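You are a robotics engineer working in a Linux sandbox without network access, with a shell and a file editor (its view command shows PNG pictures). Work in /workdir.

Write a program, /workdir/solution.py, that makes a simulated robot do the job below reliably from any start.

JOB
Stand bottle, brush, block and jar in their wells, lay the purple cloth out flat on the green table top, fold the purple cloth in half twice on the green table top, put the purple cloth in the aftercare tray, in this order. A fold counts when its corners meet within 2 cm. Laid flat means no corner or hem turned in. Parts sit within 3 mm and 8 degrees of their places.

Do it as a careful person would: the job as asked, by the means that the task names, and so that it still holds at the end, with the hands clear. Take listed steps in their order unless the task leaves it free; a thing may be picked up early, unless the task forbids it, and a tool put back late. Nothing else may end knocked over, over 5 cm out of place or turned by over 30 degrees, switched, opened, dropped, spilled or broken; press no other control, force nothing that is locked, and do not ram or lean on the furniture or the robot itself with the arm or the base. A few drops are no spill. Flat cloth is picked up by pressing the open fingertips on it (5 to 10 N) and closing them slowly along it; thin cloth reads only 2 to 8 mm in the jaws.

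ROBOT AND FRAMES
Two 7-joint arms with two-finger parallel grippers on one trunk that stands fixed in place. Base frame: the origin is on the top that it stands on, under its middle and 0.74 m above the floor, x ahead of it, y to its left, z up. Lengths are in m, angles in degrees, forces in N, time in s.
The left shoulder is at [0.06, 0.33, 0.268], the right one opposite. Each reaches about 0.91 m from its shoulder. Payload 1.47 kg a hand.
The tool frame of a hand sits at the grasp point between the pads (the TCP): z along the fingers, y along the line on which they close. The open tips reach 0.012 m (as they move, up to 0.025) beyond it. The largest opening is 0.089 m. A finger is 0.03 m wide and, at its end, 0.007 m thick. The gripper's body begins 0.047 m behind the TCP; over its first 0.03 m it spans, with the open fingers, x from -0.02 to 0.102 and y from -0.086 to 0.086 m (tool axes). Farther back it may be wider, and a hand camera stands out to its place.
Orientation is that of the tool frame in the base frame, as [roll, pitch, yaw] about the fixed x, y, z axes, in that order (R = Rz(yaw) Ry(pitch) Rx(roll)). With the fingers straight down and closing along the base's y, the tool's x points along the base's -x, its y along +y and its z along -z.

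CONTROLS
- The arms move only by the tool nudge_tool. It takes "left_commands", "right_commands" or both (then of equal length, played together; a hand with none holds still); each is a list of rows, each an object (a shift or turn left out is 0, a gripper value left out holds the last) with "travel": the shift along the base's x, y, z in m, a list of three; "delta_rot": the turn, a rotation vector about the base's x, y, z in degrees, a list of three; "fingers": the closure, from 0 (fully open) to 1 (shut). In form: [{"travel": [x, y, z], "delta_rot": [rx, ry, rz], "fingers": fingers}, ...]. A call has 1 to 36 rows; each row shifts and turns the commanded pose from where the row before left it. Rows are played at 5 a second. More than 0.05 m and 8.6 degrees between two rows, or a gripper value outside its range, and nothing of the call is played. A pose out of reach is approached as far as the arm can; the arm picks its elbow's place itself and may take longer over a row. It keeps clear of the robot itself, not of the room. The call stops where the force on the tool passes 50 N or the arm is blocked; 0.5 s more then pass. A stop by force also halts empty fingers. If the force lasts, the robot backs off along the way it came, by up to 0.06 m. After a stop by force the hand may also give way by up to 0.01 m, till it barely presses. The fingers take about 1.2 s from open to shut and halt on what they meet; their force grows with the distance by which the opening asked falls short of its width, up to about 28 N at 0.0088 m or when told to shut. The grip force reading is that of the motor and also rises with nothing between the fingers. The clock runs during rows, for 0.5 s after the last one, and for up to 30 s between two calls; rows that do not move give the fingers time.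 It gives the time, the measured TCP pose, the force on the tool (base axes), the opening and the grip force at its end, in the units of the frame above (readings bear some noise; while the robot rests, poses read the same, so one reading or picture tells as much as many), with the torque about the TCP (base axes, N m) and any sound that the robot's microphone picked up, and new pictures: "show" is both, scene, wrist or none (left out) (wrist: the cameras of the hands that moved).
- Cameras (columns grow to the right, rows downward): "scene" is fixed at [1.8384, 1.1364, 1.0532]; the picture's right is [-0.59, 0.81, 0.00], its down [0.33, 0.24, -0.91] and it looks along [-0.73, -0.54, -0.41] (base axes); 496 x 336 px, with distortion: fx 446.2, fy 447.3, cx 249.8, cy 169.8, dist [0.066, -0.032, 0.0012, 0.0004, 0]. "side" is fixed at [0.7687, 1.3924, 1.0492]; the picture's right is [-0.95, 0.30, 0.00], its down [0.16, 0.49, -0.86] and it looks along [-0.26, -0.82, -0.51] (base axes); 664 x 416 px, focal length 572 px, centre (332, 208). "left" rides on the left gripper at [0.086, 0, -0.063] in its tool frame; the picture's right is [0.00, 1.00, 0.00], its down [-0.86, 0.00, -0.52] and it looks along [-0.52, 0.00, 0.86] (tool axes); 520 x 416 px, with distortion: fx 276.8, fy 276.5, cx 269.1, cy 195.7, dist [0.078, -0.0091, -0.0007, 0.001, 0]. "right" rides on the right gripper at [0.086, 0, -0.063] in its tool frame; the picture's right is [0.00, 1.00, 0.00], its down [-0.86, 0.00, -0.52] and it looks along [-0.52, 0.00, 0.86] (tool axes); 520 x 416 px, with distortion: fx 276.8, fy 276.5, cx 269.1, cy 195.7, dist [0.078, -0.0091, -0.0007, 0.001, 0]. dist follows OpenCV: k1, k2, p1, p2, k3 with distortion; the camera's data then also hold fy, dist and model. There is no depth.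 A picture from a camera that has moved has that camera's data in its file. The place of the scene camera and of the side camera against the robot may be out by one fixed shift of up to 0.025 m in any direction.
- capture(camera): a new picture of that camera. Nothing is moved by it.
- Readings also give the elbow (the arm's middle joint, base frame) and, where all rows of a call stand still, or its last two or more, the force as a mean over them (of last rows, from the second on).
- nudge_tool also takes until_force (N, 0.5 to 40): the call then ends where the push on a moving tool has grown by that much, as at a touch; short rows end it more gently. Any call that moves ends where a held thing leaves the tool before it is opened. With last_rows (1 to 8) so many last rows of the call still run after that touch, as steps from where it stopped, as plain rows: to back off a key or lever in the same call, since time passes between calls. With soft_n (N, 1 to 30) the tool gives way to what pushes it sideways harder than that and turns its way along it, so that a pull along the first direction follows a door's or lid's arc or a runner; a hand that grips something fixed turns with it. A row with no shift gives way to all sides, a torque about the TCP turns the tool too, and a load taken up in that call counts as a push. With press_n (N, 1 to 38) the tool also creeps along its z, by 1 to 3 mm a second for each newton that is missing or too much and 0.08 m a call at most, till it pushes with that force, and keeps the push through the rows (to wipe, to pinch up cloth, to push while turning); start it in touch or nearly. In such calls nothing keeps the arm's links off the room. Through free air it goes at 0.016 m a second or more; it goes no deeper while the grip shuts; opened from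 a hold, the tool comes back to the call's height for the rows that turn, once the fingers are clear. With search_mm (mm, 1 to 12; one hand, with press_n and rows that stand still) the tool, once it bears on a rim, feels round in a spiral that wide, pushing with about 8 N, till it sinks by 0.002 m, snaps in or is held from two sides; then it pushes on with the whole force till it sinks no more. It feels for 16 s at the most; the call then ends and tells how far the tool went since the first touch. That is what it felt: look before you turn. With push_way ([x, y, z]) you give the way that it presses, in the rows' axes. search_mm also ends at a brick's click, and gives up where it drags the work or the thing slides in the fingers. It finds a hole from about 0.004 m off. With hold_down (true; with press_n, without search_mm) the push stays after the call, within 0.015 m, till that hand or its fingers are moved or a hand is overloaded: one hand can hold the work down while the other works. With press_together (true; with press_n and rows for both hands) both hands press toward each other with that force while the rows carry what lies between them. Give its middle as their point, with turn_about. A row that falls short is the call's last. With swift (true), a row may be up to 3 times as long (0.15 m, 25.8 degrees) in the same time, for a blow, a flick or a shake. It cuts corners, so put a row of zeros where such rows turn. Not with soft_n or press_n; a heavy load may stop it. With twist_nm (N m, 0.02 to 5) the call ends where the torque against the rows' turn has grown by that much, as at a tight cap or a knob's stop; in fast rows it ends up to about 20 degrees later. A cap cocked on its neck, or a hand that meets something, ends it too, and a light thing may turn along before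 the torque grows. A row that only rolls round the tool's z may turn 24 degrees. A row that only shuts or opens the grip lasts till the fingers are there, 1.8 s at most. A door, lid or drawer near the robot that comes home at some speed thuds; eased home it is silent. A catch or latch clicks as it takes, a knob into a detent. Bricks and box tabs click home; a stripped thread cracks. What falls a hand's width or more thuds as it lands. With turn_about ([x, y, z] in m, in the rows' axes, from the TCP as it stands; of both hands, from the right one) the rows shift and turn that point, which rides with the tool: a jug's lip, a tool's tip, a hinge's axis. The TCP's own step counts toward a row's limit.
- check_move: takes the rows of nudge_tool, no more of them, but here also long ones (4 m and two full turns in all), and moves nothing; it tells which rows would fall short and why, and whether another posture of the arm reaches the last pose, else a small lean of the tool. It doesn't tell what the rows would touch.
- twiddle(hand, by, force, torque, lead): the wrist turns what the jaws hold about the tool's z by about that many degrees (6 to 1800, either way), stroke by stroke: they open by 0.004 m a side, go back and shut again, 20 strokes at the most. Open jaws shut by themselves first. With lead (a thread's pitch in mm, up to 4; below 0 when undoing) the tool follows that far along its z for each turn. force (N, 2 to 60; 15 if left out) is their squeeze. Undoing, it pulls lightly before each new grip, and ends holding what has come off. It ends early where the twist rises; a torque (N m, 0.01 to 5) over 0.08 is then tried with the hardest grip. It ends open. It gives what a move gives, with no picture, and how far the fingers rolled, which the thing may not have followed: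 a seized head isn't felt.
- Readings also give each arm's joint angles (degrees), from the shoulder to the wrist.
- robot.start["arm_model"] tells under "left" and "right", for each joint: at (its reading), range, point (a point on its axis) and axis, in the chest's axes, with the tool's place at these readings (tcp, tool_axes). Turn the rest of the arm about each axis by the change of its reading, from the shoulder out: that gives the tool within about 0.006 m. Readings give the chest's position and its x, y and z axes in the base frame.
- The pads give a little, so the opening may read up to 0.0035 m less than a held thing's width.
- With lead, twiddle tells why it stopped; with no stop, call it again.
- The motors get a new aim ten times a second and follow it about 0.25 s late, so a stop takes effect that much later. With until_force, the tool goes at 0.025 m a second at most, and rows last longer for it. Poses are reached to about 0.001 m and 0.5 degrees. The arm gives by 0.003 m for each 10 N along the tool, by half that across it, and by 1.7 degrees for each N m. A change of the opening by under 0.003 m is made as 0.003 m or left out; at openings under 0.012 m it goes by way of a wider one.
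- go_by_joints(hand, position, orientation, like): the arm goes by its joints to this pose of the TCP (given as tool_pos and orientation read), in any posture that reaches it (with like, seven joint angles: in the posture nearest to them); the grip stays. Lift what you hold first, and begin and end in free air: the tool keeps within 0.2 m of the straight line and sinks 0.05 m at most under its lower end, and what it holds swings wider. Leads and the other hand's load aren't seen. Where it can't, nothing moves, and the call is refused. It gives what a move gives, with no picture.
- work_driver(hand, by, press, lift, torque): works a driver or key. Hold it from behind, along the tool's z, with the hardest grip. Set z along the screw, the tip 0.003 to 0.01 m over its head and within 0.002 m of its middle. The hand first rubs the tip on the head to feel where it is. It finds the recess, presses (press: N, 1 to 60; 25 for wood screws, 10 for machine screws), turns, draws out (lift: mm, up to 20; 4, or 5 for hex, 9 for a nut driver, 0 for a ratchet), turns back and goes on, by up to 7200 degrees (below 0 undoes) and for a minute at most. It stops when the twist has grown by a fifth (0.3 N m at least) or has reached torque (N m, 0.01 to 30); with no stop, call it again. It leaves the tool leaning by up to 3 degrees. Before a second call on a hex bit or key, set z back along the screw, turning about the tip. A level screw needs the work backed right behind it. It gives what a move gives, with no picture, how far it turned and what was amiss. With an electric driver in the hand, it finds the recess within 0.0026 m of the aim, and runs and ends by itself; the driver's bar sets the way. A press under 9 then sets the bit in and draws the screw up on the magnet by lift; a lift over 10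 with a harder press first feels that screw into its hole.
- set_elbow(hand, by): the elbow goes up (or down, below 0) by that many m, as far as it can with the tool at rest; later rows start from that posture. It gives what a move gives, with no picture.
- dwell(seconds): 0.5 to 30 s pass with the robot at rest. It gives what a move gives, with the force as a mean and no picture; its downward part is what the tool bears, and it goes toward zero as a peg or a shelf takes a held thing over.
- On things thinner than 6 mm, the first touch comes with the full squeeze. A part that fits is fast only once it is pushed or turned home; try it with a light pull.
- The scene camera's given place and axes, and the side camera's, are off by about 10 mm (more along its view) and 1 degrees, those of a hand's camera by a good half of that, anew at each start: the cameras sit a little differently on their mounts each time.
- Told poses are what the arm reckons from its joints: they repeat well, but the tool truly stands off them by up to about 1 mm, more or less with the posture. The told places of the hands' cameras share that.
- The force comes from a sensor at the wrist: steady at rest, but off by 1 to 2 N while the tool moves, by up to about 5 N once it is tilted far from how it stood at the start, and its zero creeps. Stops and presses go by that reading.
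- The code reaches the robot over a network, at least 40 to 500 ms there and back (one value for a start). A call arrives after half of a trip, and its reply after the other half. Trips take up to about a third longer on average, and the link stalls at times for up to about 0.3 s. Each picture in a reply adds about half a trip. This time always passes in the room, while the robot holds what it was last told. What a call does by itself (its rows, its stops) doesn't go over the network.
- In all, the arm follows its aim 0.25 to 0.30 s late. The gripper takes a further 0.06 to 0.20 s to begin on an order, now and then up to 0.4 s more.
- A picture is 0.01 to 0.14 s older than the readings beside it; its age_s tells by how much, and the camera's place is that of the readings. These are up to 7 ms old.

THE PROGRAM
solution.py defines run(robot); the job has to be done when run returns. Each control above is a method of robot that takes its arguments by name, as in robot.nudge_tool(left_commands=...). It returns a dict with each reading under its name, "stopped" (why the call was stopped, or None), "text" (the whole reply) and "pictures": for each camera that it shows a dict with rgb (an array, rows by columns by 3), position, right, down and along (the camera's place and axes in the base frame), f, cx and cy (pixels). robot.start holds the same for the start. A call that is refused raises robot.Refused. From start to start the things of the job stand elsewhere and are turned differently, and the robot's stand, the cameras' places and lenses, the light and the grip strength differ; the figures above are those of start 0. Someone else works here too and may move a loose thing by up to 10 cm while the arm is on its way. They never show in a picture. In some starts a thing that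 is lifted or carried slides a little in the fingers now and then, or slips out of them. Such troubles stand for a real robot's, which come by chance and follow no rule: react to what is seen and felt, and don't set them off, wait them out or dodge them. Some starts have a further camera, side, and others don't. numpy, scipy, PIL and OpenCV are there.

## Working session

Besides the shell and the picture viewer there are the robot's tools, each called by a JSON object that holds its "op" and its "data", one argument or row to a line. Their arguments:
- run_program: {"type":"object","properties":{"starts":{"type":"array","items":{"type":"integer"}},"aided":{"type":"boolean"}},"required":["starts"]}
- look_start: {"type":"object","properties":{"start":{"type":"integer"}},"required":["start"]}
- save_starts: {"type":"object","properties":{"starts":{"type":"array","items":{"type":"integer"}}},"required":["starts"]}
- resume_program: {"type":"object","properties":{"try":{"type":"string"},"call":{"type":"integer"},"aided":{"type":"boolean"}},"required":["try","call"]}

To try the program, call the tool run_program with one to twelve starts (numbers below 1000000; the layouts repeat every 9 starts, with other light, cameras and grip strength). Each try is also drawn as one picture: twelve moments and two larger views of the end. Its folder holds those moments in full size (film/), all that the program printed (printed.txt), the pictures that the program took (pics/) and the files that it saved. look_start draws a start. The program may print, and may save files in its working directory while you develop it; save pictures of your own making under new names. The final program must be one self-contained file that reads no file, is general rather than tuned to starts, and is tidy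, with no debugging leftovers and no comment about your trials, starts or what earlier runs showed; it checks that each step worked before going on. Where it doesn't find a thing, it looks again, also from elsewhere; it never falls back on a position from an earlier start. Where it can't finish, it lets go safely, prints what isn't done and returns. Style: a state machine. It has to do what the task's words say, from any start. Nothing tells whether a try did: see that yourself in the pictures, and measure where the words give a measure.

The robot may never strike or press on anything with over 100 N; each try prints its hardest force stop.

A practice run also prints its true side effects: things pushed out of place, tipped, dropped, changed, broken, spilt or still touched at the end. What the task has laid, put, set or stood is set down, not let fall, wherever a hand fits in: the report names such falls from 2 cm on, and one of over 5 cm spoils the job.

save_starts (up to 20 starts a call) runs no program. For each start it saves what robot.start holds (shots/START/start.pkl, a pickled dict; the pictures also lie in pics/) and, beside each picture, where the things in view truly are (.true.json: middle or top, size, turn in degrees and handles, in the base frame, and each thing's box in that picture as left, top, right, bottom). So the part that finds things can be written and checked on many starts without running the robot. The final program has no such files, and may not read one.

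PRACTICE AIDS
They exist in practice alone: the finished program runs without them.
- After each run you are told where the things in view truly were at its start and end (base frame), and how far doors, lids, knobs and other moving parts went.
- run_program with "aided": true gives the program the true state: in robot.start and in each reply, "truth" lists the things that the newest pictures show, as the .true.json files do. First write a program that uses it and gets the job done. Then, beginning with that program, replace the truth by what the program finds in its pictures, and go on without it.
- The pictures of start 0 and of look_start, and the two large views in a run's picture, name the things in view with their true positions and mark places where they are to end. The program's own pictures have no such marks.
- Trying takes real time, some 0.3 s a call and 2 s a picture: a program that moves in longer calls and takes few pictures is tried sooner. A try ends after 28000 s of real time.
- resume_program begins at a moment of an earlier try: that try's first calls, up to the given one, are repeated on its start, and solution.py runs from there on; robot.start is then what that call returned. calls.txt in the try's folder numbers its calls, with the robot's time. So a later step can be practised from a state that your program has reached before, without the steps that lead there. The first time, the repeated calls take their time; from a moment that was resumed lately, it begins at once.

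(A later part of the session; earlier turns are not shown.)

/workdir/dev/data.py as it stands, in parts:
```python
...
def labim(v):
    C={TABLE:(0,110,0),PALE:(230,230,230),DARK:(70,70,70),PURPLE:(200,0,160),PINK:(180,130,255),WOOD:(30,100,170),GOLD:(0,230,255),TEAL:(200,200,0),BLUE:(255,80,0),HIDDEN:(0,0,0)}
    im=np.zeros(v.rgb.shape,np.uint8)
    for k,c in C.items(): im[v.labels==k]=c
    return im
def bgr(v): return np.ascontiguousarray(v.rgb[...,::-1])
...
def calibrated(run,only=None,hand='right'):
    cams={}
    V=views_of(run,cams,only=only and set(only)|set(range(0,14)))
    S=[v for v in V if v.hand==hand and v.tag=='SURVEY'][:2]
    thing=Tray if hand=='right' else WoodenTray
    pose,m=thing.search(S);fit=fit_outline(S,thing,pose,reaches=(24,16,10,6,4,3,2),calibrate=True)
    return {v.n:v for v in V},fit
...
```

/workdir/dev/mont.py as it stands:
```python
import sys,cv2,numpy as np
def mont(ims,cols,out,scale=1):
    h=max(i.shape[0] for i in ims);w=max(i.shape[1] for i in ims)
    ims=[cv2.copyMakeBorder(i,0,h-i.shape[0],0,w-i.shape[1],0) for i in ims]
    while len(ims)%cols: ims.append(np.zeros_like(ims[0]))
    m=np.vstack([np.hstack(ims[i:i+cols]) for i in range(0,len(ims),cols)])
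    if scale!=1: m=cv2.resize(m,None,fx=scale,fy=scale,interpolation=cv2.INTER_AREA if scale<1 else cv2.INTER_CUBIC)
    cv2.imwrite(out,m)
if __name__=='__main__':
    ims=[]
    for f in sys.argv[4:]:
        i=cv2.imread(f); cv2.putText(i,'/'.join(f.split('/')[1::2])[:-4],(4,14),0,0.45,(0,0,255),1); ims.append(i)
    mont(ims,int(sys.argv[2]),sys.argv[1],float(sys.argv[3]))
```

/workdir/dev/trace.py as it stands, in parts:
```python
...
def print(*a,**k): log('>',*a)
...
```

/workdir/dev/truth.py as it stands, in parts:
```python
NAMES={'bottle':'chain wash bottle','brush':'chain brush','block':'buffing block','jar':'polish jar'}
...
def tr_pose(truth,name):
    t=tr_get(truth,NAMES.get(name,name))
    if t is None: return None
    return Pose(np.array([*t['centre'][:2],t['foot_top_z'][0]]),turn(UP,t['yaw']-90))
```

```bash
cd /workdir && cat src/d_view.py src/e_shapes.py
```

```text
# ---------------------------------------------------------------- pictures

# Colours, as bits so that they can be joined, and their log(R/G), log(B/G) against the table's.
TABLE, PALE, DARK, PURPLE, PINK, WOOD, GOLD, TEAL, BLUE, HIDDEN = (1 << k for k in range(10))
GREY = PALE | DARK
TINTS = ((TABLE, (0.0, 0.0)), (TABLE, (-0.1, -0.04)), (PALE, (0.15, 0.04)), (PALE, (0.13, 0.16)),
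         (PURPLE, (0.38, 0.47)), (PINK, (0.54, 0.2)), (WOOD, (0.39, -0.27)), (WOOD, (0.6, -0.55)),
         (GOLD, (0.2, -0.4)), (GOLD, (0.35, -0.9)), (TEAL, (-0.45, 0.15)), (BLUE, (0.0, 0.27)))


class Camera:
    """A hand's camera: its told seat in the tool frame, the correction to it, and the table's tint."""

    def __init__(self, picture, tool):
        axes = np.array([picture["right"], picture["down"], picture["along"]], float).T
        told = Pose(np.array(picture["position"], float), Rotation.from_matrix(axes).as_matrix())
        self.seat = tool.inverse() @ told
        self.mount = np.zeros(6)
        self.tint = None

    def over(self, point, height, yaw, tilt=31.0):
        """The hand pose that shows the point clear of the fingers, from `height` above the table."""
        R = hand_axes(yaw, tilt)
        along = R @ self.seat.R @ (0, -0.17, 1)
        return Pose(at_height(point, 0) + along * height / along[2] - R @ self.seat.p, R)


class View:
    """A hand camera's picture, with a colour label for each pixel."""

    def __init__(self, picture, camera, tool, opening):
        self.rgb = np.asarray(picture["rgb"])
        self.camera, self.tool, self.opening = camera, tool, opening
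        self.focal = np.array([picture["f"], picture.get("fy", picture["f"])], float)
        self.centre = np.array([picture["cx"], picture["cy"]], float)
        self.lens = np.array(picture.get("dist", [0.0] * 5), float)
        self.smooth = cv2.GaussianBlur(self.rgb.astype(np.float32), (0, 0), 0.8)
        self.tint, self.colour, fingers = self.colours()
        self.labels = np.where(fingers, HIDDEN, self.colour)

    @property
    def pose(self):
        return self.tool @ self.camera.seat.nudged(self.camera.mount)

    def project(self, points):
        local = self.pose.local(points)
        depth = np.maximum(local[..., 2], 1e-3)
        x, y = np.clip(local[..., 0] / depth, -9, 9), np.clip(local[..., 1] / depth, -9, 9)
        k1, k2, p1, p2, k3 = self.lens
        r2 = x * x + y * y
        near = np.minimum(r2, 2.0)
        gain = 1 + near * (k1 + near * (k2 + near * k3))
        bent = np.stack([x * gain + 2 * p1 * x * y + p2 * (r2 + 2 * x * x),
                         y * gain + p1 * (r2 + 2 * y * y) + 2 * p2 * x * y], -1)
        return bent * self.focal + self.centre

    def on_plane(self, pixels, z):
        """Where the rays through these pixels meet the level plane at height z."""
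        matrix = np.array([[self.focal[0], 0, self.centre[0]], [0, self.focal[1], self.centre[1]], UP])
        flat = cv2.undistortPoints(np.asarray(pixels, float).reshape(-1, 1, 2), matrix, self.lens)[:, 0]
        rays = np.c_[flat, np.ones(len(flat))] @ self.pose.R.T
        return self.pose.p + rays * ((z - self.pose.p[2]) / np.minimum(rays[:, 2], -1e-3))[:, None]

    def label_at(self, pixels):
        column, row = np.round(pixels[..., 0]).astype(int), np.round(pixels[..., 1]).astype(int)
        height, width = self.labels.shape
        inside = (column >= 0) & (column < width) & (row >= 0) & (row < height)
        return np.where(inside, self.labels[row.clip(0, height - 1), column.clip(0, width - 1)], HIDDEN)

    def without(self, bodies):
        """This view with the convex bodies, each given by points, counted as hiding what is behind."""
        hidden = np.zeros(self.labels.shape, np.uint8)
        for points in bodies:
            points = points[self.pose.local(points)[:, 2] > 0.01]
            if len(points):
                cv2.fillConvexPoly(hidden, cv2.convexHull(self.project(points).astype(np.int32)), 1)
        view = copy.copy(self)
        view.labels = np.where(cv2.dilate(hidden, np.ones((5, 5))) > 0, HIDDEN, self.labels)
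        return view

    def between_fingers(self):
        """This view for a thing in the hand, which the fingers do not hide."""
        view = copy.copy(self)
        view.labels = self.colour
        return view

    def colours(self):
        logs = np.log(self.smooth + 6)
        tint, light = logs[..., (0, 2)] - logs[..., 1:2], logs[..., 1]
        if self.camera.tint is None:
            self.camera.tint = self.table_tint(tint, light)
        tint = tint - self.camera.tint
        nearest = np.argmin([((tint - typical) ** 2).sum(-1) for _, typical in TINTS], 0)
        labels = np.array([label for label, _ in TINTS])[nearest]
        labels[(labels == TABLE) & (self.smooth[..., 0] > 246)] = PALE
        lit = (labels == TABLE) & (light > np.median(light) - 0.6)
        usual = np.median(light[lit]) if lit.mean() > 0.02 else np.median(light)
        slate = np.linalg.norm(tint - (0.13, 0.16), axis=-1) < 0.07
        labels[(labels == PALE) & (light < usual - np.where(slate, 0.35, 0.7))] = DARK
        labels[(labels & (PINK | PURPLE) > 0) & (light < usual - 0.9) & (tint.sum(-1) < 0.65)] = DARK
        return tint, labels, self.fingers(light < usual - 1.0)

    def table_tint(self, tint, light):
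        """The commonest tint of the bright pixels that show the table's plane."""
        grid = block_points(np.linspace(*TABLE_X, 70), np.linspace(*TABLE_Y, 90), (0,))
        column, row = np.round(self.project(grid)).astype(int).T
        seen = (column >= 0) & (column < light.shape[1]) & (row >= 0) & (row < light.shape[0])
        samples = tint[row[seen], column[seen]][light[row[seen], column[seen]] > np.median(light) - 0.3]
        usual = np.array([-0.1, -0.14])
        for reach in (0.14, 0.1, 0.07):
            usual = np.median(samples[np.linalg.norm(samples - usual, axis=1) < reach], 0)
        return usual

    def fingers(self, black):
        """The pixels that the hand's own fingers hide."""
        half, tip = self.opening / 2, tip_reach(self.opening)
        zone = np.zeros(black.shape, np.uint8)
        for side in (-1, 1):
            pad = block_points((-0.016, 0.016), (half, half + 0.009), (tip,))
            root = block_points((-0.016, 0.016), (half, half + 0.035), (tip - 0.04, tip - 0.07))
            corners = self.project(self.tool.apply(np.vstack([pad, root]) * (1, side, 1)))
            cv2.fillConvexPoly(zone, cv2.convexHull(corners.astype(np.int32)), 1)
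        core = cv2.erode(zone, np.ones((25, 25))) > 0
        rim = (cv2.dilate(zone, np.ones((31, 31))) > 0) & black
        return cv2.dilate((core | rim).astype(np.uint8), np.ones((7, 7))) > 0


# ---------------------------------------------------------------- finding a known shape

@dataclass(frozen=True, eq=False)
class Skin:
    """Points on a thing's surface, their normals, and the colours that each may show."""
    points: np.ndarray
    normals: np.ndarray
    colours: np.ndarray

    @staticmethod
    def of(*patches):
        return Skin(np.vstack([points for points, _, _ in patches]),
                    np.vstack([np.broadcast_to(normal, points.shape) for points, normal, _ in patches]),
                    np.concatenate([np.full(len(points), colours) for points, _, colours in patches]))

    def above(self, z):
        keep = self.points[:, 2] > z
        return Skin(self.points[keep], self.normals[keep], self.colours[keep])

    def match(self, views, p, R, covers=0, unseen=0.2):
        """For each pose, from 0 to 1, how well the views show these colours.

        Pixels of the colours in `covers` may lie over the thing and say nothing about it;
        a colour none of whose points is in sight counts as `unseen`.
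        """
        points = self.points @ R.transpose(0, 2, 1) + p[:, None]
        normals = self.normals @ R.transpose(0, 2, 1)
        seen = hits = 0.0
        for view in views:
            labels = view.label_at(view.project(points))
            facing = np.sum(normals * unit(view.pose.p - points), -1)
            weight = np.clip(facing - 0.15, 0, 1) * (labels & (HIDDEN | covers) == 0)
            seen, hits = seen + weight, hits + weight * (labels & self.colours > 0)
        groups = self.colours[:, None] == np.unique(self.colours)
        shares = (hits @ groups + 0.5 * unseen) / (seen @ groups + 0.5)
        return np.exp(np.log(shares).mean(1))

    def search(self, views, p, R, reach, **how):
        """The best pose on the table near the given ones, and its match."""
        if not len(p):
            return None, 0.0
        rng = np.random.default_rng(0)
        for keep, scale in ((60, 1.0), (30, 0.5), (15, 0.25), (8, 0.12), (8, 0.06)):
            best = np.argsort(-self.match(views, p, R, **how))[:keep].repeat(12)
            spread = scale * rng.normal(size=(len(best), 3)) * (np.arange(len(best)) % 12 > 0)[:, None]
            p = p[best] + reach * spread * (1, 1, 0)
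            R = Rotation.from_rotvec(0.2 * spread * UP).as_matrix() @ R[best]
        matches = self.match(views, p, R, **how)
        return Pose(p[matches.argmax()], R[matches.argmax()]), float(matches.max())


def over_table(points):
    x, y = points[..., 0], points[..., 1]
    return (TABLE_X[0] < x) & (x < TABLE_X[1] + 0.01) & (TABLE_Y[0] < y) & (y < TABLE_Y[1])


def blobs(views, colours, z, count=4, within=over_table):
    """Where the largest patches of these colours lie, were they at height z."""
    spots = []
    for view in views:
        mask = cv2.morphologyEx((view.labels & colours > 0).astype(np.uint8), cv2.MORPH_OPEN, np.ones((3, 3)))
        _, _, stats, centres = cv2.connectedComponentsWithStats(mask)
        if len(centres) > 1:
            points = view.on_plane(centres[1:][np.argsort(-stats[1:, cv2.CC_STAT_AREA])], z)
            spots += list(points[within(points)][:count])
    return np.reshape(spots, (-1, 3))


def poses_around(spots, anchor, rest, step):
    """Poses, turned in steps from the axes `rest`, that put the thing's `anchor` on each spot."""
    R = np.array([turn(UP, yaw) @ rest for yaw in range(0, 360, step)])
    return (spots[:, None] - R @ anchor).reshape(-1, 3), np.tile(R, (len(spots), 1, 1))


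def rim_of(view, pose, vertices):
    """The vertices of a convex body that make its outline in the view, in order."""
    if view.pose.local(pose.apply(vertices))[:, 2].min() < 0.01:
        return vertices[:0]
    pixels = view.project(pose.apply(vertices)).astype(np.float32)
    return vertices[cv2.convexHull(pixels, returnPoints=False)[:, 0]]


def loop_samples(view, pose, loop):
    """Points a few pixels apart on a closed loop, with their pixels and the outward normals."""
    ring = np.vstack([loop, loop[:1]])
    drawn = view.project(pose.apply(ring))
    lengths = np.r_[0, np.cumsum(np.linalg.norm(np.diff(drawn, axis=0), axis=1))]
    along = np.linspace(0, lengths[-1], int(np.clip(lengths[-1] / 3, 12, 200)), endpoint=False) + 1
    points, ahead = (np.stack([np.interp(at, lengths, axis) for axis in ring.T], 1)
                     for at in (along, along + 0.2))
    pixels = view.project(pose.apply(points))
    tangents = unit(view.project(pose.apply(ahead)) - pixels)
    winding = np.sign(cv2.contourArea(drawn.astype(np.float32), oriented=True))
    return points, pixels, winding * tangents[:, ::-1] * (1, -1)


def find_edges(view, pixels, normals, reach, contrast):
    """The offset of the clearest edge along each normal, and its strength.

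    `contrast` is the change of colour from outside to inside; None takes any change, and one
    that sums to zero takes a change of tint whatever the shading.
    """
    steps = np.arange(-reach - 1, reach + 1.1, 0.5)
    lines = (pixels[:, None] + steps[:, None] * normals[:, None]).astype(np.float32)
    profile = cv2.remap(view.smooth, lines[..., 0], lines[..., 1], cv2.INTER_LINEAR,
                        borderMode=cv2.BORDER_REPLICATE)
    if contrast is not None and sum(contrast) == 0:
        profile = 2 * profile / (profile.mean(2, keepdims=True) + 5)
    else:
        profile = profile / (profile.mean((1, 2), keepdims=True) + 15)
    change = profile[:, :-2] - profile[:, 2:]
    slope = np.linalg.norm(change, axis=-1) if contrast is None else change @ unit(np.array(contrast))
    peak = (slope[:, 1:-1] >= slope[:, :-2]) & (slope[:, 1:-1] > slope[:, 2:])
    best = (slope[:, 1:-1] * peak * np.exp(-0.5 * (steps[2:-2] / reach) ** 2)).argmax(1)
    row = np.arange(len(best))
    before, top, after = (slope[row, best + k] for k in range(3))
    offsets = steps[2:-2][best] + 0.25 * (before - after) / np.minimum(before - 2 * top + after, -1e-9)
    return offsets, top * peak[row, best]


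@dataclass(frozen=True, eq=False)
class Fit:
    """A fitted pose, the share of its outline that the pictures bear out, and the points seen."""
    pose: Pose
    support: float
    count: int


ON_TABLE = (0.01, 0.01, 0.0, 0.0, 0.0, 8.0)
MOUNT_PLAY = np.array([0.004, 0.004, 0.004, 0.5, 0.5, 0.5])


def fit_outline(views, thing, pose, play=ON_TABLE, reaches=(5, 3, 2), axes=np.eye(3), calibrate=False):
    """Move the thing till its outline lies on the pictures' edges.

    `play` is how far it may shift and turn in `axes`.  With `calibrate`, the camera's place on
    its mount is found too, from the fingers' outline and views from several sides.
    """
    play, camera = np.array(play), views[0].camera
    frame = Pose(pose.p, axes)
    inner = frame.inverse() @ pose

    def placed(x):
        if calibrate:
            camera.mount = x[6:] * MOUNT_PLAY
        return frame.nudged(x[:6] * play) @ inner

    def misses(x):
        now = placed(x)
        return np.concatenate([np.sum((view.project((fixed or now).apply(points)) - edge) * normals, 1)
                               for view, fixed, points, edge, normals in pairs])

    def residuals(x):
        gaps = misses(x) * weights / (0.3 * reach)
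        return np.r_[np.sign(gaps) * np.sqrt(np.log1p(gaps ** 2)), 0.7 * x]

    x = np.r_[np.zeros(6), camera.mount / MOUNT_PLAY] if calibrate else np.zeros(6)
    for reach in reaches:
        pairs, weights = [], np.zeros(0)
        for view in views:
            lines = [(None, *line) for line in thing.outline(view, placed(x))]
            lines += [(view.tool, *line) for line in finger_outline(view)] if calibrate else []
            for fixed, points, pixels, normals, contrast in lines:
                offsets, strength = find_edges(view, pixels, normals, reach, contrast)
                pairs.append((view, fixed, points, pixels + offsets[:, None] * normals, normals))
                weights = np.r_[weights, np.clip(strength / 0.05, 0, 1)]
        if len(weights) < 10:
            return Fit(pose, 0.0, 0)
        x = optimize.least_squares(residuals, x, max_nfev=15, xtol=1e-3, ftol=1e-4).x
    borne = (np.abs(misses(x)) < 1.2) & (weights > 0.5)
    return Fit(placed(x), float(borne.mean()), len(borne))


def finger_outline(view):
    """Samples on the straight edges of the open fingers, as visible_samples gives them."""
    edges = np.array([[(15, 3.5, -0.35), (15, 7, -0.35)], [(8, 0.7, 0), (-10, 0.7, 0)],
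                      [(-15, 0.63, -6), (-15, 0.63, -25)], [(15, 8.2, -3), (15, 8.2, -11)]]) / 1000
    samples = []
    for side in (-1, 1):
        ends = (edges + (0, view.opening / 2, tip_reach(view.opening))) * (1, side, 1)
        middle = view.project(view.tool.apply(ends.mean((0, 1))))
        for start, end in ends:
            points = np.linspace(start, end, 6)
            pixels = view.project(view.tool.apply(points))
            normal = unit(pixels[-1] - pixels[0])[::-1] * (1, -1)
            normal *= np.sign(normal @ (pixels[0] - middle))
            samples.append((points, pixels, np.tile(normal, (6, 1)), (-1, -1, -1)))
    return samples


def visible_samples(view, pose, loop, contrast, covers=0, outside=(), inside=()):
    """The loop's samples, less those under the fingers or the colours `covers`.

    Only samples that appear outside, or inside, the other loops given are kept.
    """
    if len(loop) < 3:
        return []
    points, pixels, normals = loop_samples(view, pose, loop)
    keep = np.ones(len(points), bool)
    for offset in (-3, 0, 3):
        keep &= view.label_at(pixels + offset * normals) & (HIDDEN | covers) == 0
    for others, side in ((outside, -1), (inside, 1)):
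        for other in filter(len, others):
            drawn = view.project(pose.apply(other)).astype(np.float32)
            keep &= side * np.array([cv2.pointPolygonTest(drawn, tuple(p), True) for p in pixels]) > 0.8
    return [(points[keep], pixels[keep], normals[keep], contrast)] if keep.any() else []
```

```bash
cd /workdir && cat dev/off.py dev/data.py dev/trace.py dev/log.py dev/truth.py dev/j.sh dev/g.sh dev/sub.py; ls runs/054_start19 | head -30
```

```text
import sys,glob,pickle,time
exec(''.join(open(f).read() for f in sorted(glob.glob('/workdir/src/*.py'))))
exec(open('/workdir/dev/truth.py').read())
class Fake:
    Refused=Exception
    def __init__(s,n=0): s.start=pickle.load(open('/workdir/shots/%d/start.pkl'%n,'rb'))
np.set_printoptions(precision=3,suppress=True,linewidth=170)
exec(open('/workdir/dev/off.py').read())
sys.path.insert(0,'/workdir/dev')
from mont import mont
def load(f,cams):
    v=pickle.load(open(f,'rb'));h=v['cam'];r=v['last']
    tool=Pose(np.array(r[h+'_tool_pos'],float),Rotation.from_euler('xyz',r[h+'_orientation'],degrees=True).as_matrix())
    cams.setdefault(h,None)
    if cams[h] is None: cams[h]=Camera(v['pic'],tool)
    w=View(v['pic'],cams[h],tool,r[h+'_grip_width']);w.truth=v['truth'];w.hand=h;w.tag=v['tag'];w.n=v['n'];w.file=f
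    return w
def views_of(run,cams=None,skip=0,only=None):
    cams={} if cams is None else cams
    F=[f for f in sorted(glob.glob('/workdir/runs/%s/v*.pkl'%run)) if f.endswith(('left.pkl','right.pkl'))][skip:]
    return [load(f,cams) for f in F if only is None or int(f.split('/v')[-1].split('_')[0]) in only]
def labim(v):
    C={TABLE:(0,110,0),PALE:(230,230,230),DARK:(70,70,70),PURPLE:(200,0,160),PINK:(180,130,255),WOOD:(30,100,170),GOLD:(0,230,255),TEAL:(200,200,0),BLUE:(255,80,0),HIDDEN:(0,0,0)}
    im=np.zeros(v.rgb.shape,np.uint8)
    for k,c in C.items(): im[v.labels==k]=c
    return im
def bgr(v): return np.ascontiguousarray(v.rgb[...,::-1])
def draw(v,thing,pose,im=None,col=(0,0,255),S=1):
    if im is None: im=cv2.resize(bgr(v),None,fx=S,fy=S,interpolation=cv2.INTER_CUBIC)
    for pts,px,n,c in thing.outline(v,pose):
        for p in px: cv2.circle(im,tuple(((p+0.5)*S-0.5).round().astype(int)),0 if S<3 else 1,col,-1)
    return im
def perr(pose,truth,per=360): return np.r_[(pose.p-truth.p)[:2]*1000,wrap(bearing(pose.R[:,0])-bearing(truth.R[:,0]),per)].round(1)
def calibrated(run,only=None,hand='right'):
    cams={}
    V=views_of(run,cams,only=only and set(only)|set(range(0,14)))
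    S=[v for v in V if v.hand==hand and v.tag=='SURVEY'][:2]
    thing=Tray if hand=='right' else WoodenTray
    pose,m=thing.search(S);fit=fit_outline(S,thing,pose,reaches=(24,16,10,6,4,3,2),calibrate=True)
    return {v.n:v for v in V},fit
def draw_borne(v,thing,pose,im,S=2,reach=3):
    for pts,px,n,c in thing.outline(v,pose):
        off,st=find_edges(v,px,n,reach,c)
        for p,o,s in zip(px,off,st):
            col=(0,200,0) if abs(o)<1.2 and s>0.025 else (0,0,255) if s>0.025 else (255,0,0)
            cv2.circle(im,tuple(((p+0.5)*S-0.5).round().astype(int)),1,col,-1)
    return im
def big(v,S=2): return cv2.resize(bgr(v),None,fx=S,fy=S,interpolation=cv2.INTER_CUBIC)
def draw_patch(v,c,S=2,z=0.002):
    im=big(v,S)
    for p in v.project(c.outline+z*UP)[::2]: cv2.circle(im,tuple(((p+0.5)*S-0.5).round().astype(int)),1,(0,0,255),-1)
    for p in v.project(c.corners+z*UP): cv2.circle(im,tuple(((p+0.5)*S-0.5).round().astype(int)),6,(0,255,255),1)
    return im
# dev wrapper: logs states, prints and calls into log.txt
import builtins,traceback
np.set_printoptions(precision=4,suppress=True,linewidth=200)
def print(*a,**k): log('>',*a)
_step=Job.step
def step(self,state):
    self.rig.robot.tag=state.name;t=time.process_time()
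    log('STATE',state.name,self.rig.reading.get('time_s'),'n',self.rig.robot.n)
    if state.name in PAR.get('stop',()): return State.DONE
    r=_step(self,state)
    T=self.rig.robot.truth;c=T and tr_get(T,'purple cloth')
    if c and state.name=='FIND_CLOTH':
        C=np.array(c['own_corners']);D=np.linalg.norm(C[:,None]-C,axis=-1)
        log('> TRUE cloth',(C*1000).round().astype(int).tolist(),'dist',(D[np.triu_indices(4,1)]*1000).round().astype(int).tolist(),{k:v for k,v in c.items() if 'open' in k})
    if time.process_time()-t>3: log('  cpu %.1f'%(time.process_time()-t))
    return r
Job.step=step
def run(robot):
    try: Job(Logged(robot)).run()
    except Exception: log(traceback.format_exc())
_seat=Scene.well_in_view
def well_in_view(self,view,part,held):
    r=_seat(self,view,part,held);T=LOGGED[0].truth
    if T and tr_pose(T,part.name) and tr_pose(T,'aftercare tray'):
        t=tr_pose(T,part.name).p-part.seat(tr_pose(T,'aftercare tray')).p
        log('> TRUE',part.name,'err of held-seat (mm)',(1e3*((held.p-r.p)-t)).round(1))
    return r
Scene.well_in_view=well_in_view
LOGGED=[]
def run(robot):
    try: LOGGED.append(Logged(robot));Job(LOGGED[0]).run()
    except Exception: log(traceback.format_exc())
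import pickle,time,sys
LOG=open('log.txt','w')
def log(*a):
    LOG.write(" ".join(map(str,a))+"\n");LOG.flush()
class Logged:
    def __init__(s,robot):
        s._r=robot;s.start=dict(robot.start);s.Refused=robot.Refused;s.truth=robot.start.get('truth');s.n=0;s.last=robot.start;s.tag=''
        if 'arm_model' not in s.start:
            s.start['pictures']={h:robot.capture(camera=h)['pictures'][h] for h in HANDS}
            s.start['arm_model']=pickle.load(open('/workdir/shots/0/start.pkl','rb'))['arm_model']
    def __getattr__(s,name):
        def call(**k):
            s.n+=1
            try: r=getattr(s._r,name)(**k)
            except s.Refused as e:
                log('  REFUSED',name,e,{a:np.round(b,3).tolist() for a,b in k.items() if a in('position','like')}); raise
            s.truth=r.get('truth') or s.truth
            if 'time_s' in r: s.last=r
            if name=='capture':
                pickle.dump(dict(pic=r['pictures'][k['camera']],cam=k['camera'],truth=s.truth,last={a:b for a,b in s.last.items() if a not in('pictures','text')},tag=s.tag,n=s.n),open('v%03d_%s.pkl'%(s.n,k['camera']),'wb'))
                log('  #%d capture'%s.n,k['camera'],s.tag)
            elif name=='check_move': log('  check',r['text'][:300])
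            else:
                hs=[k['hand']] if 'hand' in k else [h for h in HANDS if h+'_commands' in k]
                o={a:b for a,b in k.items() if a not in('left_commands','right_commands','position','orientation','hand','like')}
                log('  #%d %.0fs %s'%(s.n,r['time_s'],name[:5]),o or '',*['%s p%s F%s w%.4f q%s'%(h[0],r[h+'_tool_pos'],r[h+'_force'],r[h+'_grip_width'],[round(x) for x in r[h+'_joint angles']]) for h in hs],('STOP '+r['stopped'].split(';')[0]) if r['stopped'] else '',r['text'].split('time_s')[0].strip() if not r['stopped'] else '',*[l for l in r['text'].split('\n') if 'sound' in l or 'heard' in l])
            return r
        return call
NAMES={'bottle':'chain wash bottle','brush':'chain brush','block':'buffing block','jar':'polish jar'}
def tr_get(truth,name):
    for t in truth:
        if t['name']==name and 'centre' in t: return t
def tr_pose(truth,name):
    t=tr_get(truth,NAMES.get(name,name))
    if t is None: return None
    return Pose(np.array([*t['centre'][:2],t['foot_top_z'][0]]),turn(UP,t['yaw']-90))
#!/bin/bash
cd /workdir; echo "PAR=dict($1)" > tmp/par.py; shift; python3 dev/build.py tmp/par.py dev/log.py dev/truth.py dev/trace.py "$@"; python3 -c "import ast;ast.parse(open('solution.py').read())"
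#!/bin/bash
# g.sh RUN grep [width]
cd /workdir; for r in runs/$1_*; do echo "== $r"; grep -E "$2" $r/log.txt | sed 's/ q\[[^]]*\]//g' | cut -c1-${3:-150}; done
def sub(p,*pairs):
    p='/workdir/src/'+p;s=open(p).read()
    for a,b in pairs:
        assert s.count(a)==1,(p,s.count(a),a)
        s=s.replace(a,b)
    open(p,'w').write(s)
def between(p,a,b,new):
    p='/workdir/src/'+p;s=open(p).read();i=s.index(a);j=len(s) if b is None else s.index(b,i)
    open(p,'w').write(s[:i]+new+s[j:])
calls.txt
film
film.png
log.txt
pics
printed.txt
solution.py
v002_left.pkl
v006_left.pkl
v008_right.pkl
v012_right.pkl
v017_right.pkl
v021_right.pkl
v024_right.pkl
v029_right.pkl
v034_right.pkl
v038_right.pkl
v041_right.pkl
v047_right.pkl
v054_right.pkl
v058_right.pkl
v061_right.pkl
v067_right.pkl
v069_right.pkl
v073_right.pkl
v076_right.pkl
v081_right.pkl
v083_right.pkl
v085_right.pkl
v087_right.pkl
```

```bash
cd /workdir && for s in 19 26; do echo == $s; grep -E "STATE|^> [A-Z_]+:|capture" runs/054_start$s/log.txt | head -60 | tr '\n' ';' | cut -c1-1800; echo; done
cat > tmp/a.py <<'E'
exec(open('/workdir/dev/data.py').read())
ims=[]
for run in ('054_start19','054_start26'):
    V,fit=calibrated(run)
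    F=[v for v in V.values() if v.tag=='FIND_PARTS'][:3]
    print(run,[v.n for v in F],{n:(tr_pose(F[0].truth,n).p if tr_pose(F[0].truth,n) else None) for n in list(NAMES)+['aftercare tray']})
    ims+= [bgr(v) for v in F]+[labim(v) for v in F]
cv2.imwrite('/workdir/tmp/m.png',np.vstack([np.hstack(ims[i:i+3]) for i in range(0,12,3)]))
E
python3 tmp/a.py
```

```text
== 19
STATE SURVEY 0.0 n 0;  #2 capture left SURVEY;  #6 capture left SURVEY;  #8 capture right SURVEY;  #12 capture right SURVEY;STATE REACH_PART 20.9 n 12;  #17 capture right REACH_PART;STATE GRIP_PART 53.8 n 17;  #21 capture right GRIP_PART;STATE CARRY_PART 62.0 n 21;STATE SEAT_PART 68.1 n 23;  #24 capture right SEAT_PART;STATE CHECK_PART 76.4 n 28;  #29 capture right CHECK_PART;STATE REACH_PART 76.4 n 29;  #34 capture right REACH_PART;STATE GRIP_PART 94.7 n 34;  #38 capture right GRIP_PART;STATE CARRY_PART 103.7 n 38;STATE SEAT_PART 109.5 n 40;  #41 capture right SEAT_PART;STATE CHECK_PART 121.7 n 46;  #47 capture right CHECK_PART;STATE REACH_PART 121.7 n 47;  #54 capture right REACH_PART;STATE GRIP_PART 135.4 n 54;  #58 capture right GRIP_PART;STATE CARRY_PART 144.1 n 58;STATE SEAT_PART 150.3 n 60;  #61 capture right SEAT_PART;STATE CHECK_PART 163.7 n 66;  #67 capture right CHECK_PART;STATE REACH_PART 163.7 n 67;  #69 capture right REACH_PART;STATE GRIP_PART 170.8 n 69;  #73 capture right GRIP_PART;STATE CARRY_PART 178.7 n 73;STATE SEAT_PART 183.8 n 75;  #76 capture right SEAT_PART;STATE CHECK_PART 192.6 n 80;  #81 capture right CHECK_PART;STATE FIND_PARTS 192.6 n 81;  #83 capture right FIND_PARTS;  #85 capture right FIND_PARTS;  #87 capture right FIND_PARTS;  #89 capture right FIND_PARTS;> FIND_PARTS: the brush is not to be seen;STATE FIND_PARTS 208.0 n 89;  #91 capture right FIND_PARTS;  #93 capture right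 FIND_PARTS;  #95 capture right FIND_PARTS;  #97 capture right FIND_PARTS;> FIND_PARTS: the brush is not to be seen;STATE FIND_PARTS 223.4 n 97;  #99 capture right FIND_PARTS;  #101 capture right FIND_PARTS;  #103 capture right FIND_PARTS;  #105 capture right FIND_PARTS;> FIND_PARTS: the brush is not to be seen;STATE FIND_PARTS 238.8 n 105;

== 26
STATE SURVEY 0.0 n 0;  #2 capture left SURVEY;  #6 capture left SURVEY;  #8 capture right SURVEY;  #12 capture right SURVEY;STATE REACH_PART 20.5 n 12;  #17 capture right REACH_PART;STATE GRIP_PART 44.0 n 17;  #21 capture right GRIP_PART;STATE CARRY_PART 52.7 n 21;STATE SEAT_PART 57.7 n 23;  #24 capture right SEAT_PART;STATE CHECK_PART 65.3 n 28;  #29 capture right CHECK_PART;STATE REACH_PART 65.3 n 29;  #35 capture right REACH_PART;STATE GRIP_PART 77.7 n 35;  #39 capture right GRIP_PART;STATE CARRY_PART 86.0 n 39;STATE SEAT_PART 91.3 n 41;  #42 capture right SEAT_PART;STATE CHECK_PART 104.3 n 47;  #48 capture right CHECK_PART;STATE REACH_PART 104.3 n 48;  #53 capture right REACH_PART;STATE GRIP_PART 112.9 n 53;  #57 capture right GRIP_PART;STATE CARRY_PART 121.4 n 57;STATE SEAT_PART 126.0 n 59;  #60 capture right SEAT_PART;STATE CHECK_PART 133.8 n 64;  #65 capture right CHECK_PART;STATE REACH_PART 133.8 n 65;  #72 capture right REACH_PART;STATE GRIP_PART 147.2 n 72;  #76 capture right GRIP_PART;STATE CARRY_PART 155.1 n 76;STATE SEAT_PART 161.0 n 78;  #79 capture right SEAT_PART;STATE CHECK_PART 168.5 n 83;  #84 capture right CHECK_PART;STATE FIND_PARTS 168.5 n 84;  #86 capture right FIND_PARTS;  #88 capture right FIND_PARTS;  #90 capture right FIND_PARTS;  #92 capture right FIND_PARTS;STATE REACH_PART 182.5 n 92;  #99 capture right REACH_PART;STATE REACH_PART 198.5 n 99;> REACH_PART: no clear way to move the bottle;STATE FIND_PARTS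 202.4 n 101;  #108 capture right FIND_PARTS;  #110 capture right FIND_PARTS;  #112 capture right FIND_PARTS;  #114 capture right FIND_PARTS;> FIND_PARTS: the brush is not to be seen;STATE FIND_PARTS 225.3 n 114;  #116 capture right FIND_PARTS;  #118 capture right FIND_PARTS;  #120 capture right FIND_PARTS;

054_start19 [83, 85, 87] {'bottle': array([ 0.195, -0.442,  0.004]), 'brush': array([ 0.196, -0.4  ,  0.004]), 'block': array([ 0.196, -0.362,  0.004]), 'jar': array([ 0.197, -0.313,  0.004]), 'aftercare tray': array([ 0.288, -0.376,  0.   ])}
054_start26 [86, 88, 90] {'bottle': array([ 0.203, -0.458,  0.004]), 'brush': array([ 0.206, -0.416,  0.004]), 'block': array([ 0.208, -0.379,  0.004]), 'jar': array([ 0.213, -0.33 ,  0.004]), 'aftercare tray': array([ 0.3  , -0.399,  0.   ])}
```

View /workdir/tmp/m.png

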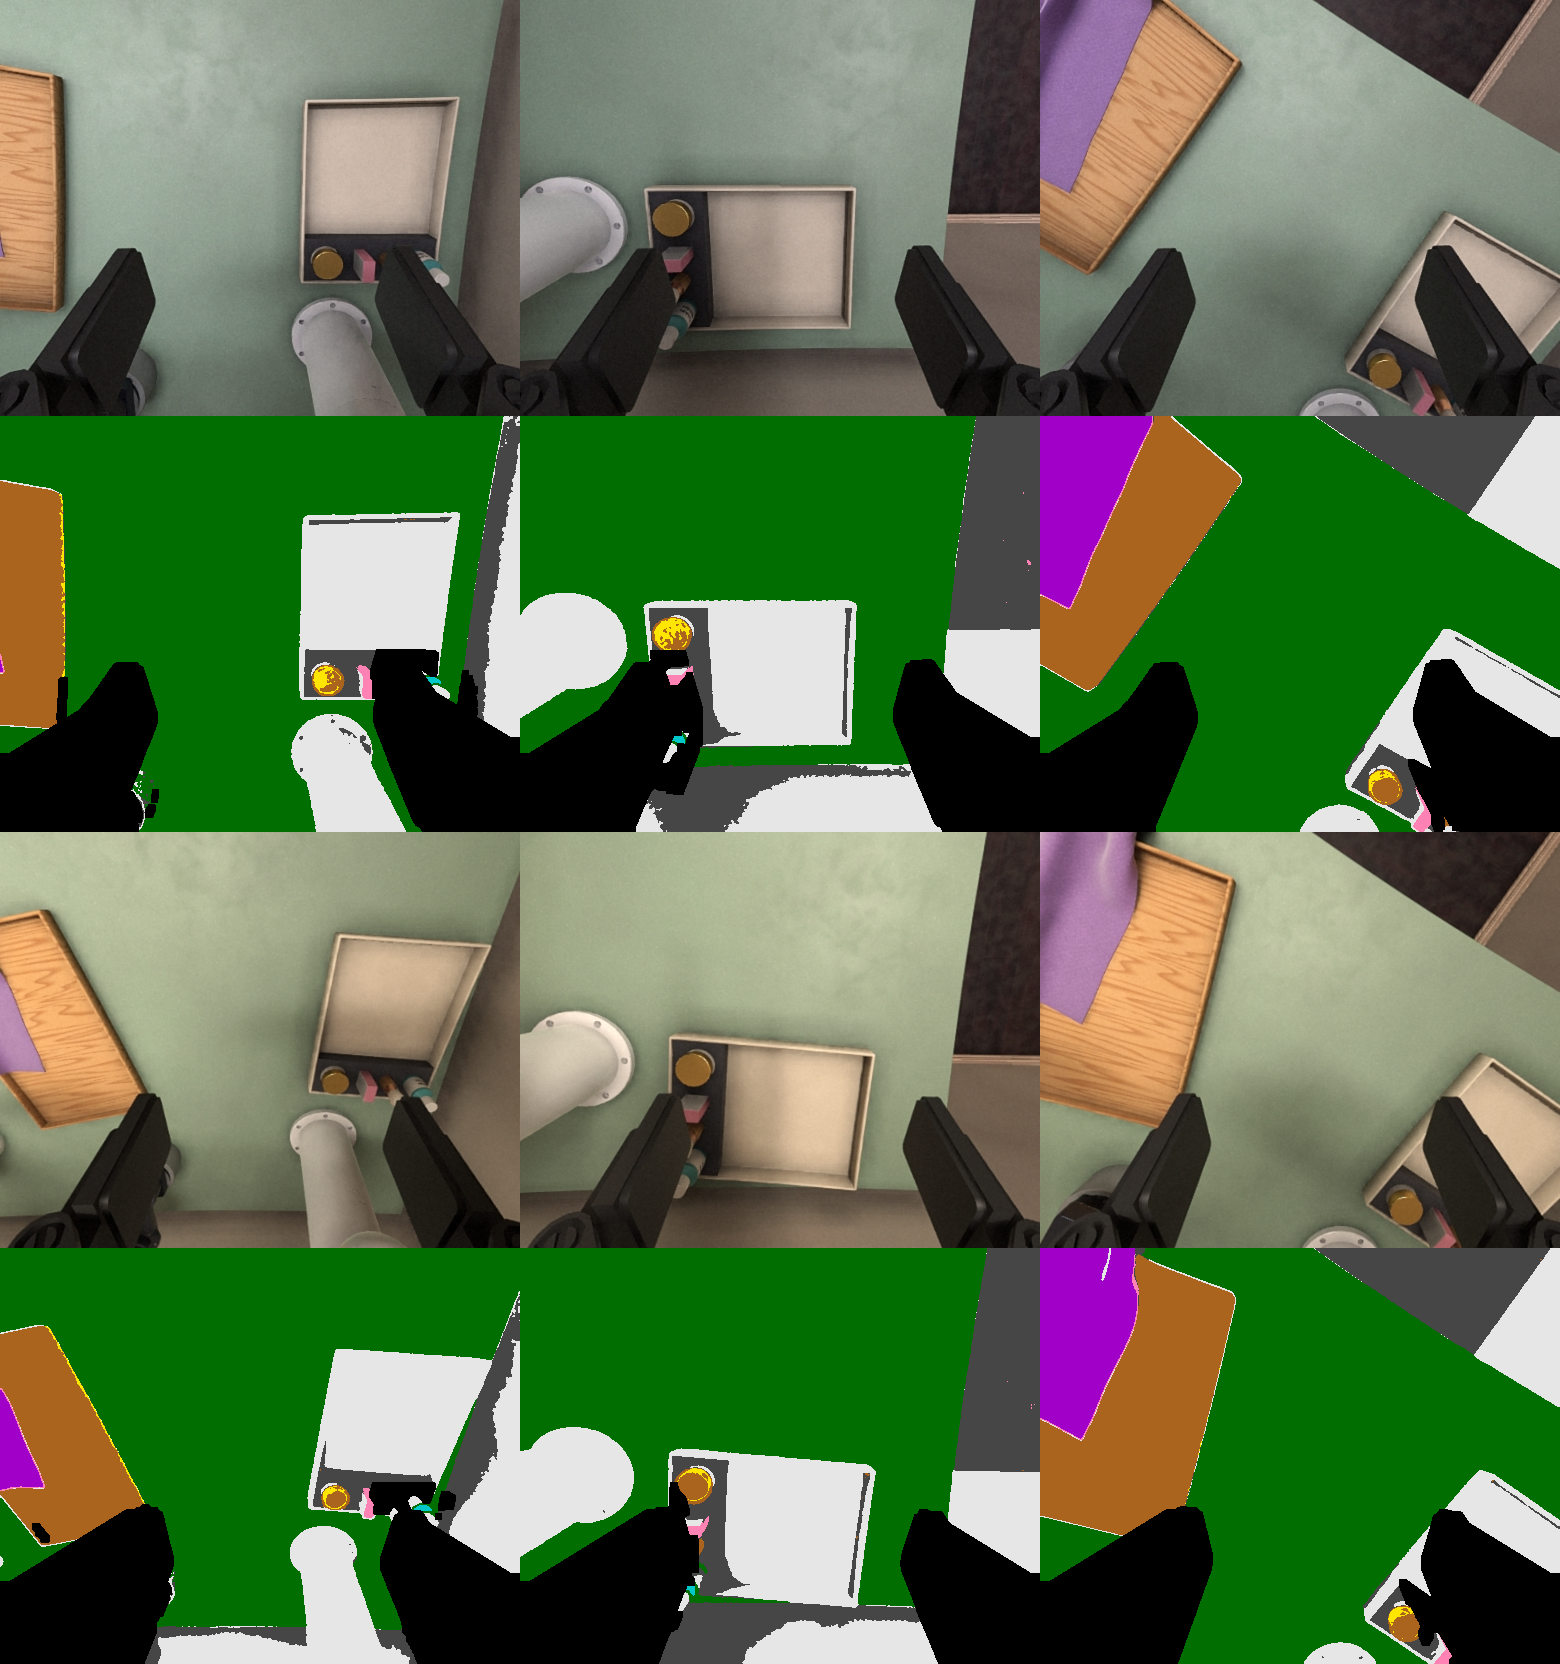

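```bash
cd /workdir && for s in 19 26; do echo == $s; grep -E "sits|STATE (CHECK|FIND)" runs/054_start$s/log.txt | head -32; done
```

```text
== 19
> sits bottle 0.27 0.11 [-0.0008  0.0001  0.0005]
> sits brush 0.0 0.14 [0. 0. 0.]
> sits block 0.22 0.09 [-0.0018 -0.0001  0.0031]
> sits jar 0.55 0.08 [-0.002   0.0001  0.0001]
STATE CHECK_PART 76.4 n 28
> sits bottle 0.93 0.92 [0.0027 0.0007 0.0004]
STATE CHECK_PART 121.7 n 46
> sits brush 0.84 0.84 [0.0005 0.0015 0.0008]
STATE CHECK_PART 163.7 n 66
> sits block 0.77 0.87 [0.0009 0.0028 0.0046]
STATE CHECK_PART 192.6 n 80
> sits jar 0.98 0.92 [ 0.0006 -0.0008 -0.001 ]
STATE FIND_PARTS 192.6 n 81
> sits bottle 0.0 0.76 [0. 0. 0.]
> sits brush 0.0 0.2 [0. 0. 0.]
> sits block 0.91 0.85 [ 0.0003 -0.0009 -0.0008]
> sits jar 0.88 0.95 [-0.002  -0.0017 -0.0003]
> sits bottle 0.0 0.76 [0. 0. 0.]
> sits brush 0.0 0.39 [0. 0. 0.]
> sits block 1.0 0.93 [0.0011 0.0002 0.0015]
> sits jar 0.82 0.97 [-0.0003 -0.0006 -0.0001]
> sits bottle 0.79 0.58 [ 0.0006 -0.0008 -0.0007]
> sits brush 0.9 0.25 [ 0.0006 -0.0005 -0.    ]
> sits block 0.89 0.96 [0.001  0.0001 0.0015]
> sits jar 0.88 0.98 [ 0.0004 -0.0003 -0.0002]
STATE FIND_PARTS 208.0 n 89
> sits bottle 0.0 0.76 [0. 0. 0.]
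> sits brush 0.0 0.2 [0. 0. 0.]
> sits block 1.0 0.85 [0.0015 0.0002 0.0018]
> sits jar 0.82 0.95 [-0.0006 -0.0007  0.0016]
> sits bottle 0.0 0.76 [0. 0. 0.]
> sits brush 0.0 0.4 [0. 0. 0.]
== 26
> sits bottle 0.29 0.16 [-0.0001 -0.0005  0.0015]
> sits brush 0.0 0.27 [0. 0. 0.]
> sits block 0.16 0.12 [ 0.0005 -0.0017  0.0003]
> sits jar 0.44 0.09 [-0.0024  0.0003  0.001 ]
STATE CHECK_PART 65.3 n 28
> sits bottle 0.96 0.92 [ 0.0022  0.0022 -0.    ]
STATE CHECK_PART 104.3 n 47
> sits brush 0.83 0.85 [-0.0001  0.0007 -0.0007]
STATE CHECK_PART 133.8 n 64
> sits block 0.77 0.87 [-0.0007  0.0033  0.0056]
STATE CHECK_PART 168.5 n 83
> sits jar 0.98 0.87 [ 0.0004 -0.0005 -0.0007]
STATE FIND_PARTS 168.5 n 84
> sits bottle 0.0 0.63 [0. 0. 0.]
> sits brush 0.0 0.39 [0. 0. 0.]
> sits block 1.0 0.89 [-0.     -0.0009  0.0007]
> sits jar 1.0 0.89 [-0.0009 -0.0016 -0.0015]
> sits bottle 0.0 0.57 [0. 0. 0.]
> sits brush 0.0 0.29 [0. 0. 0.]
> sits block 0.98 0.93 [ 0.0001 -0.0004  0.0012]
> sits jar 0.91 0.94 [-0.0005 -0.0011 -0.0001]
> sits bottle 0.82 0.44 [-0.0001  0.0012  0.0014]
> sits brush 0.84 0.19 [-0.0006 -0.0005  0.0005]
> sits block 0.86 0.96 [-0.0002 -0.0005  0.0008]
> sits jar 0.95 0.96 [-0.0001 -0.0006  0.0002]
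STATE FIND_PARTS 202.4 n 101
> sits bottle 0.83 0.75 [-0.0002 -0.0002 -0.0003]
> sits brush 0.0 0.2 [0. 0. 0.]
> sits block 1.0 0.86 [0.0012 0.0009 0.0037]
> sits jar 0.91 0.83 [-0.0003 -0.0012 -0.001 ]
> sits bottle 0.83 0.75 [-0.0003 -0.     -0.0003]
> sits brush 0.0 0.15 [0. 0. 0.]
```

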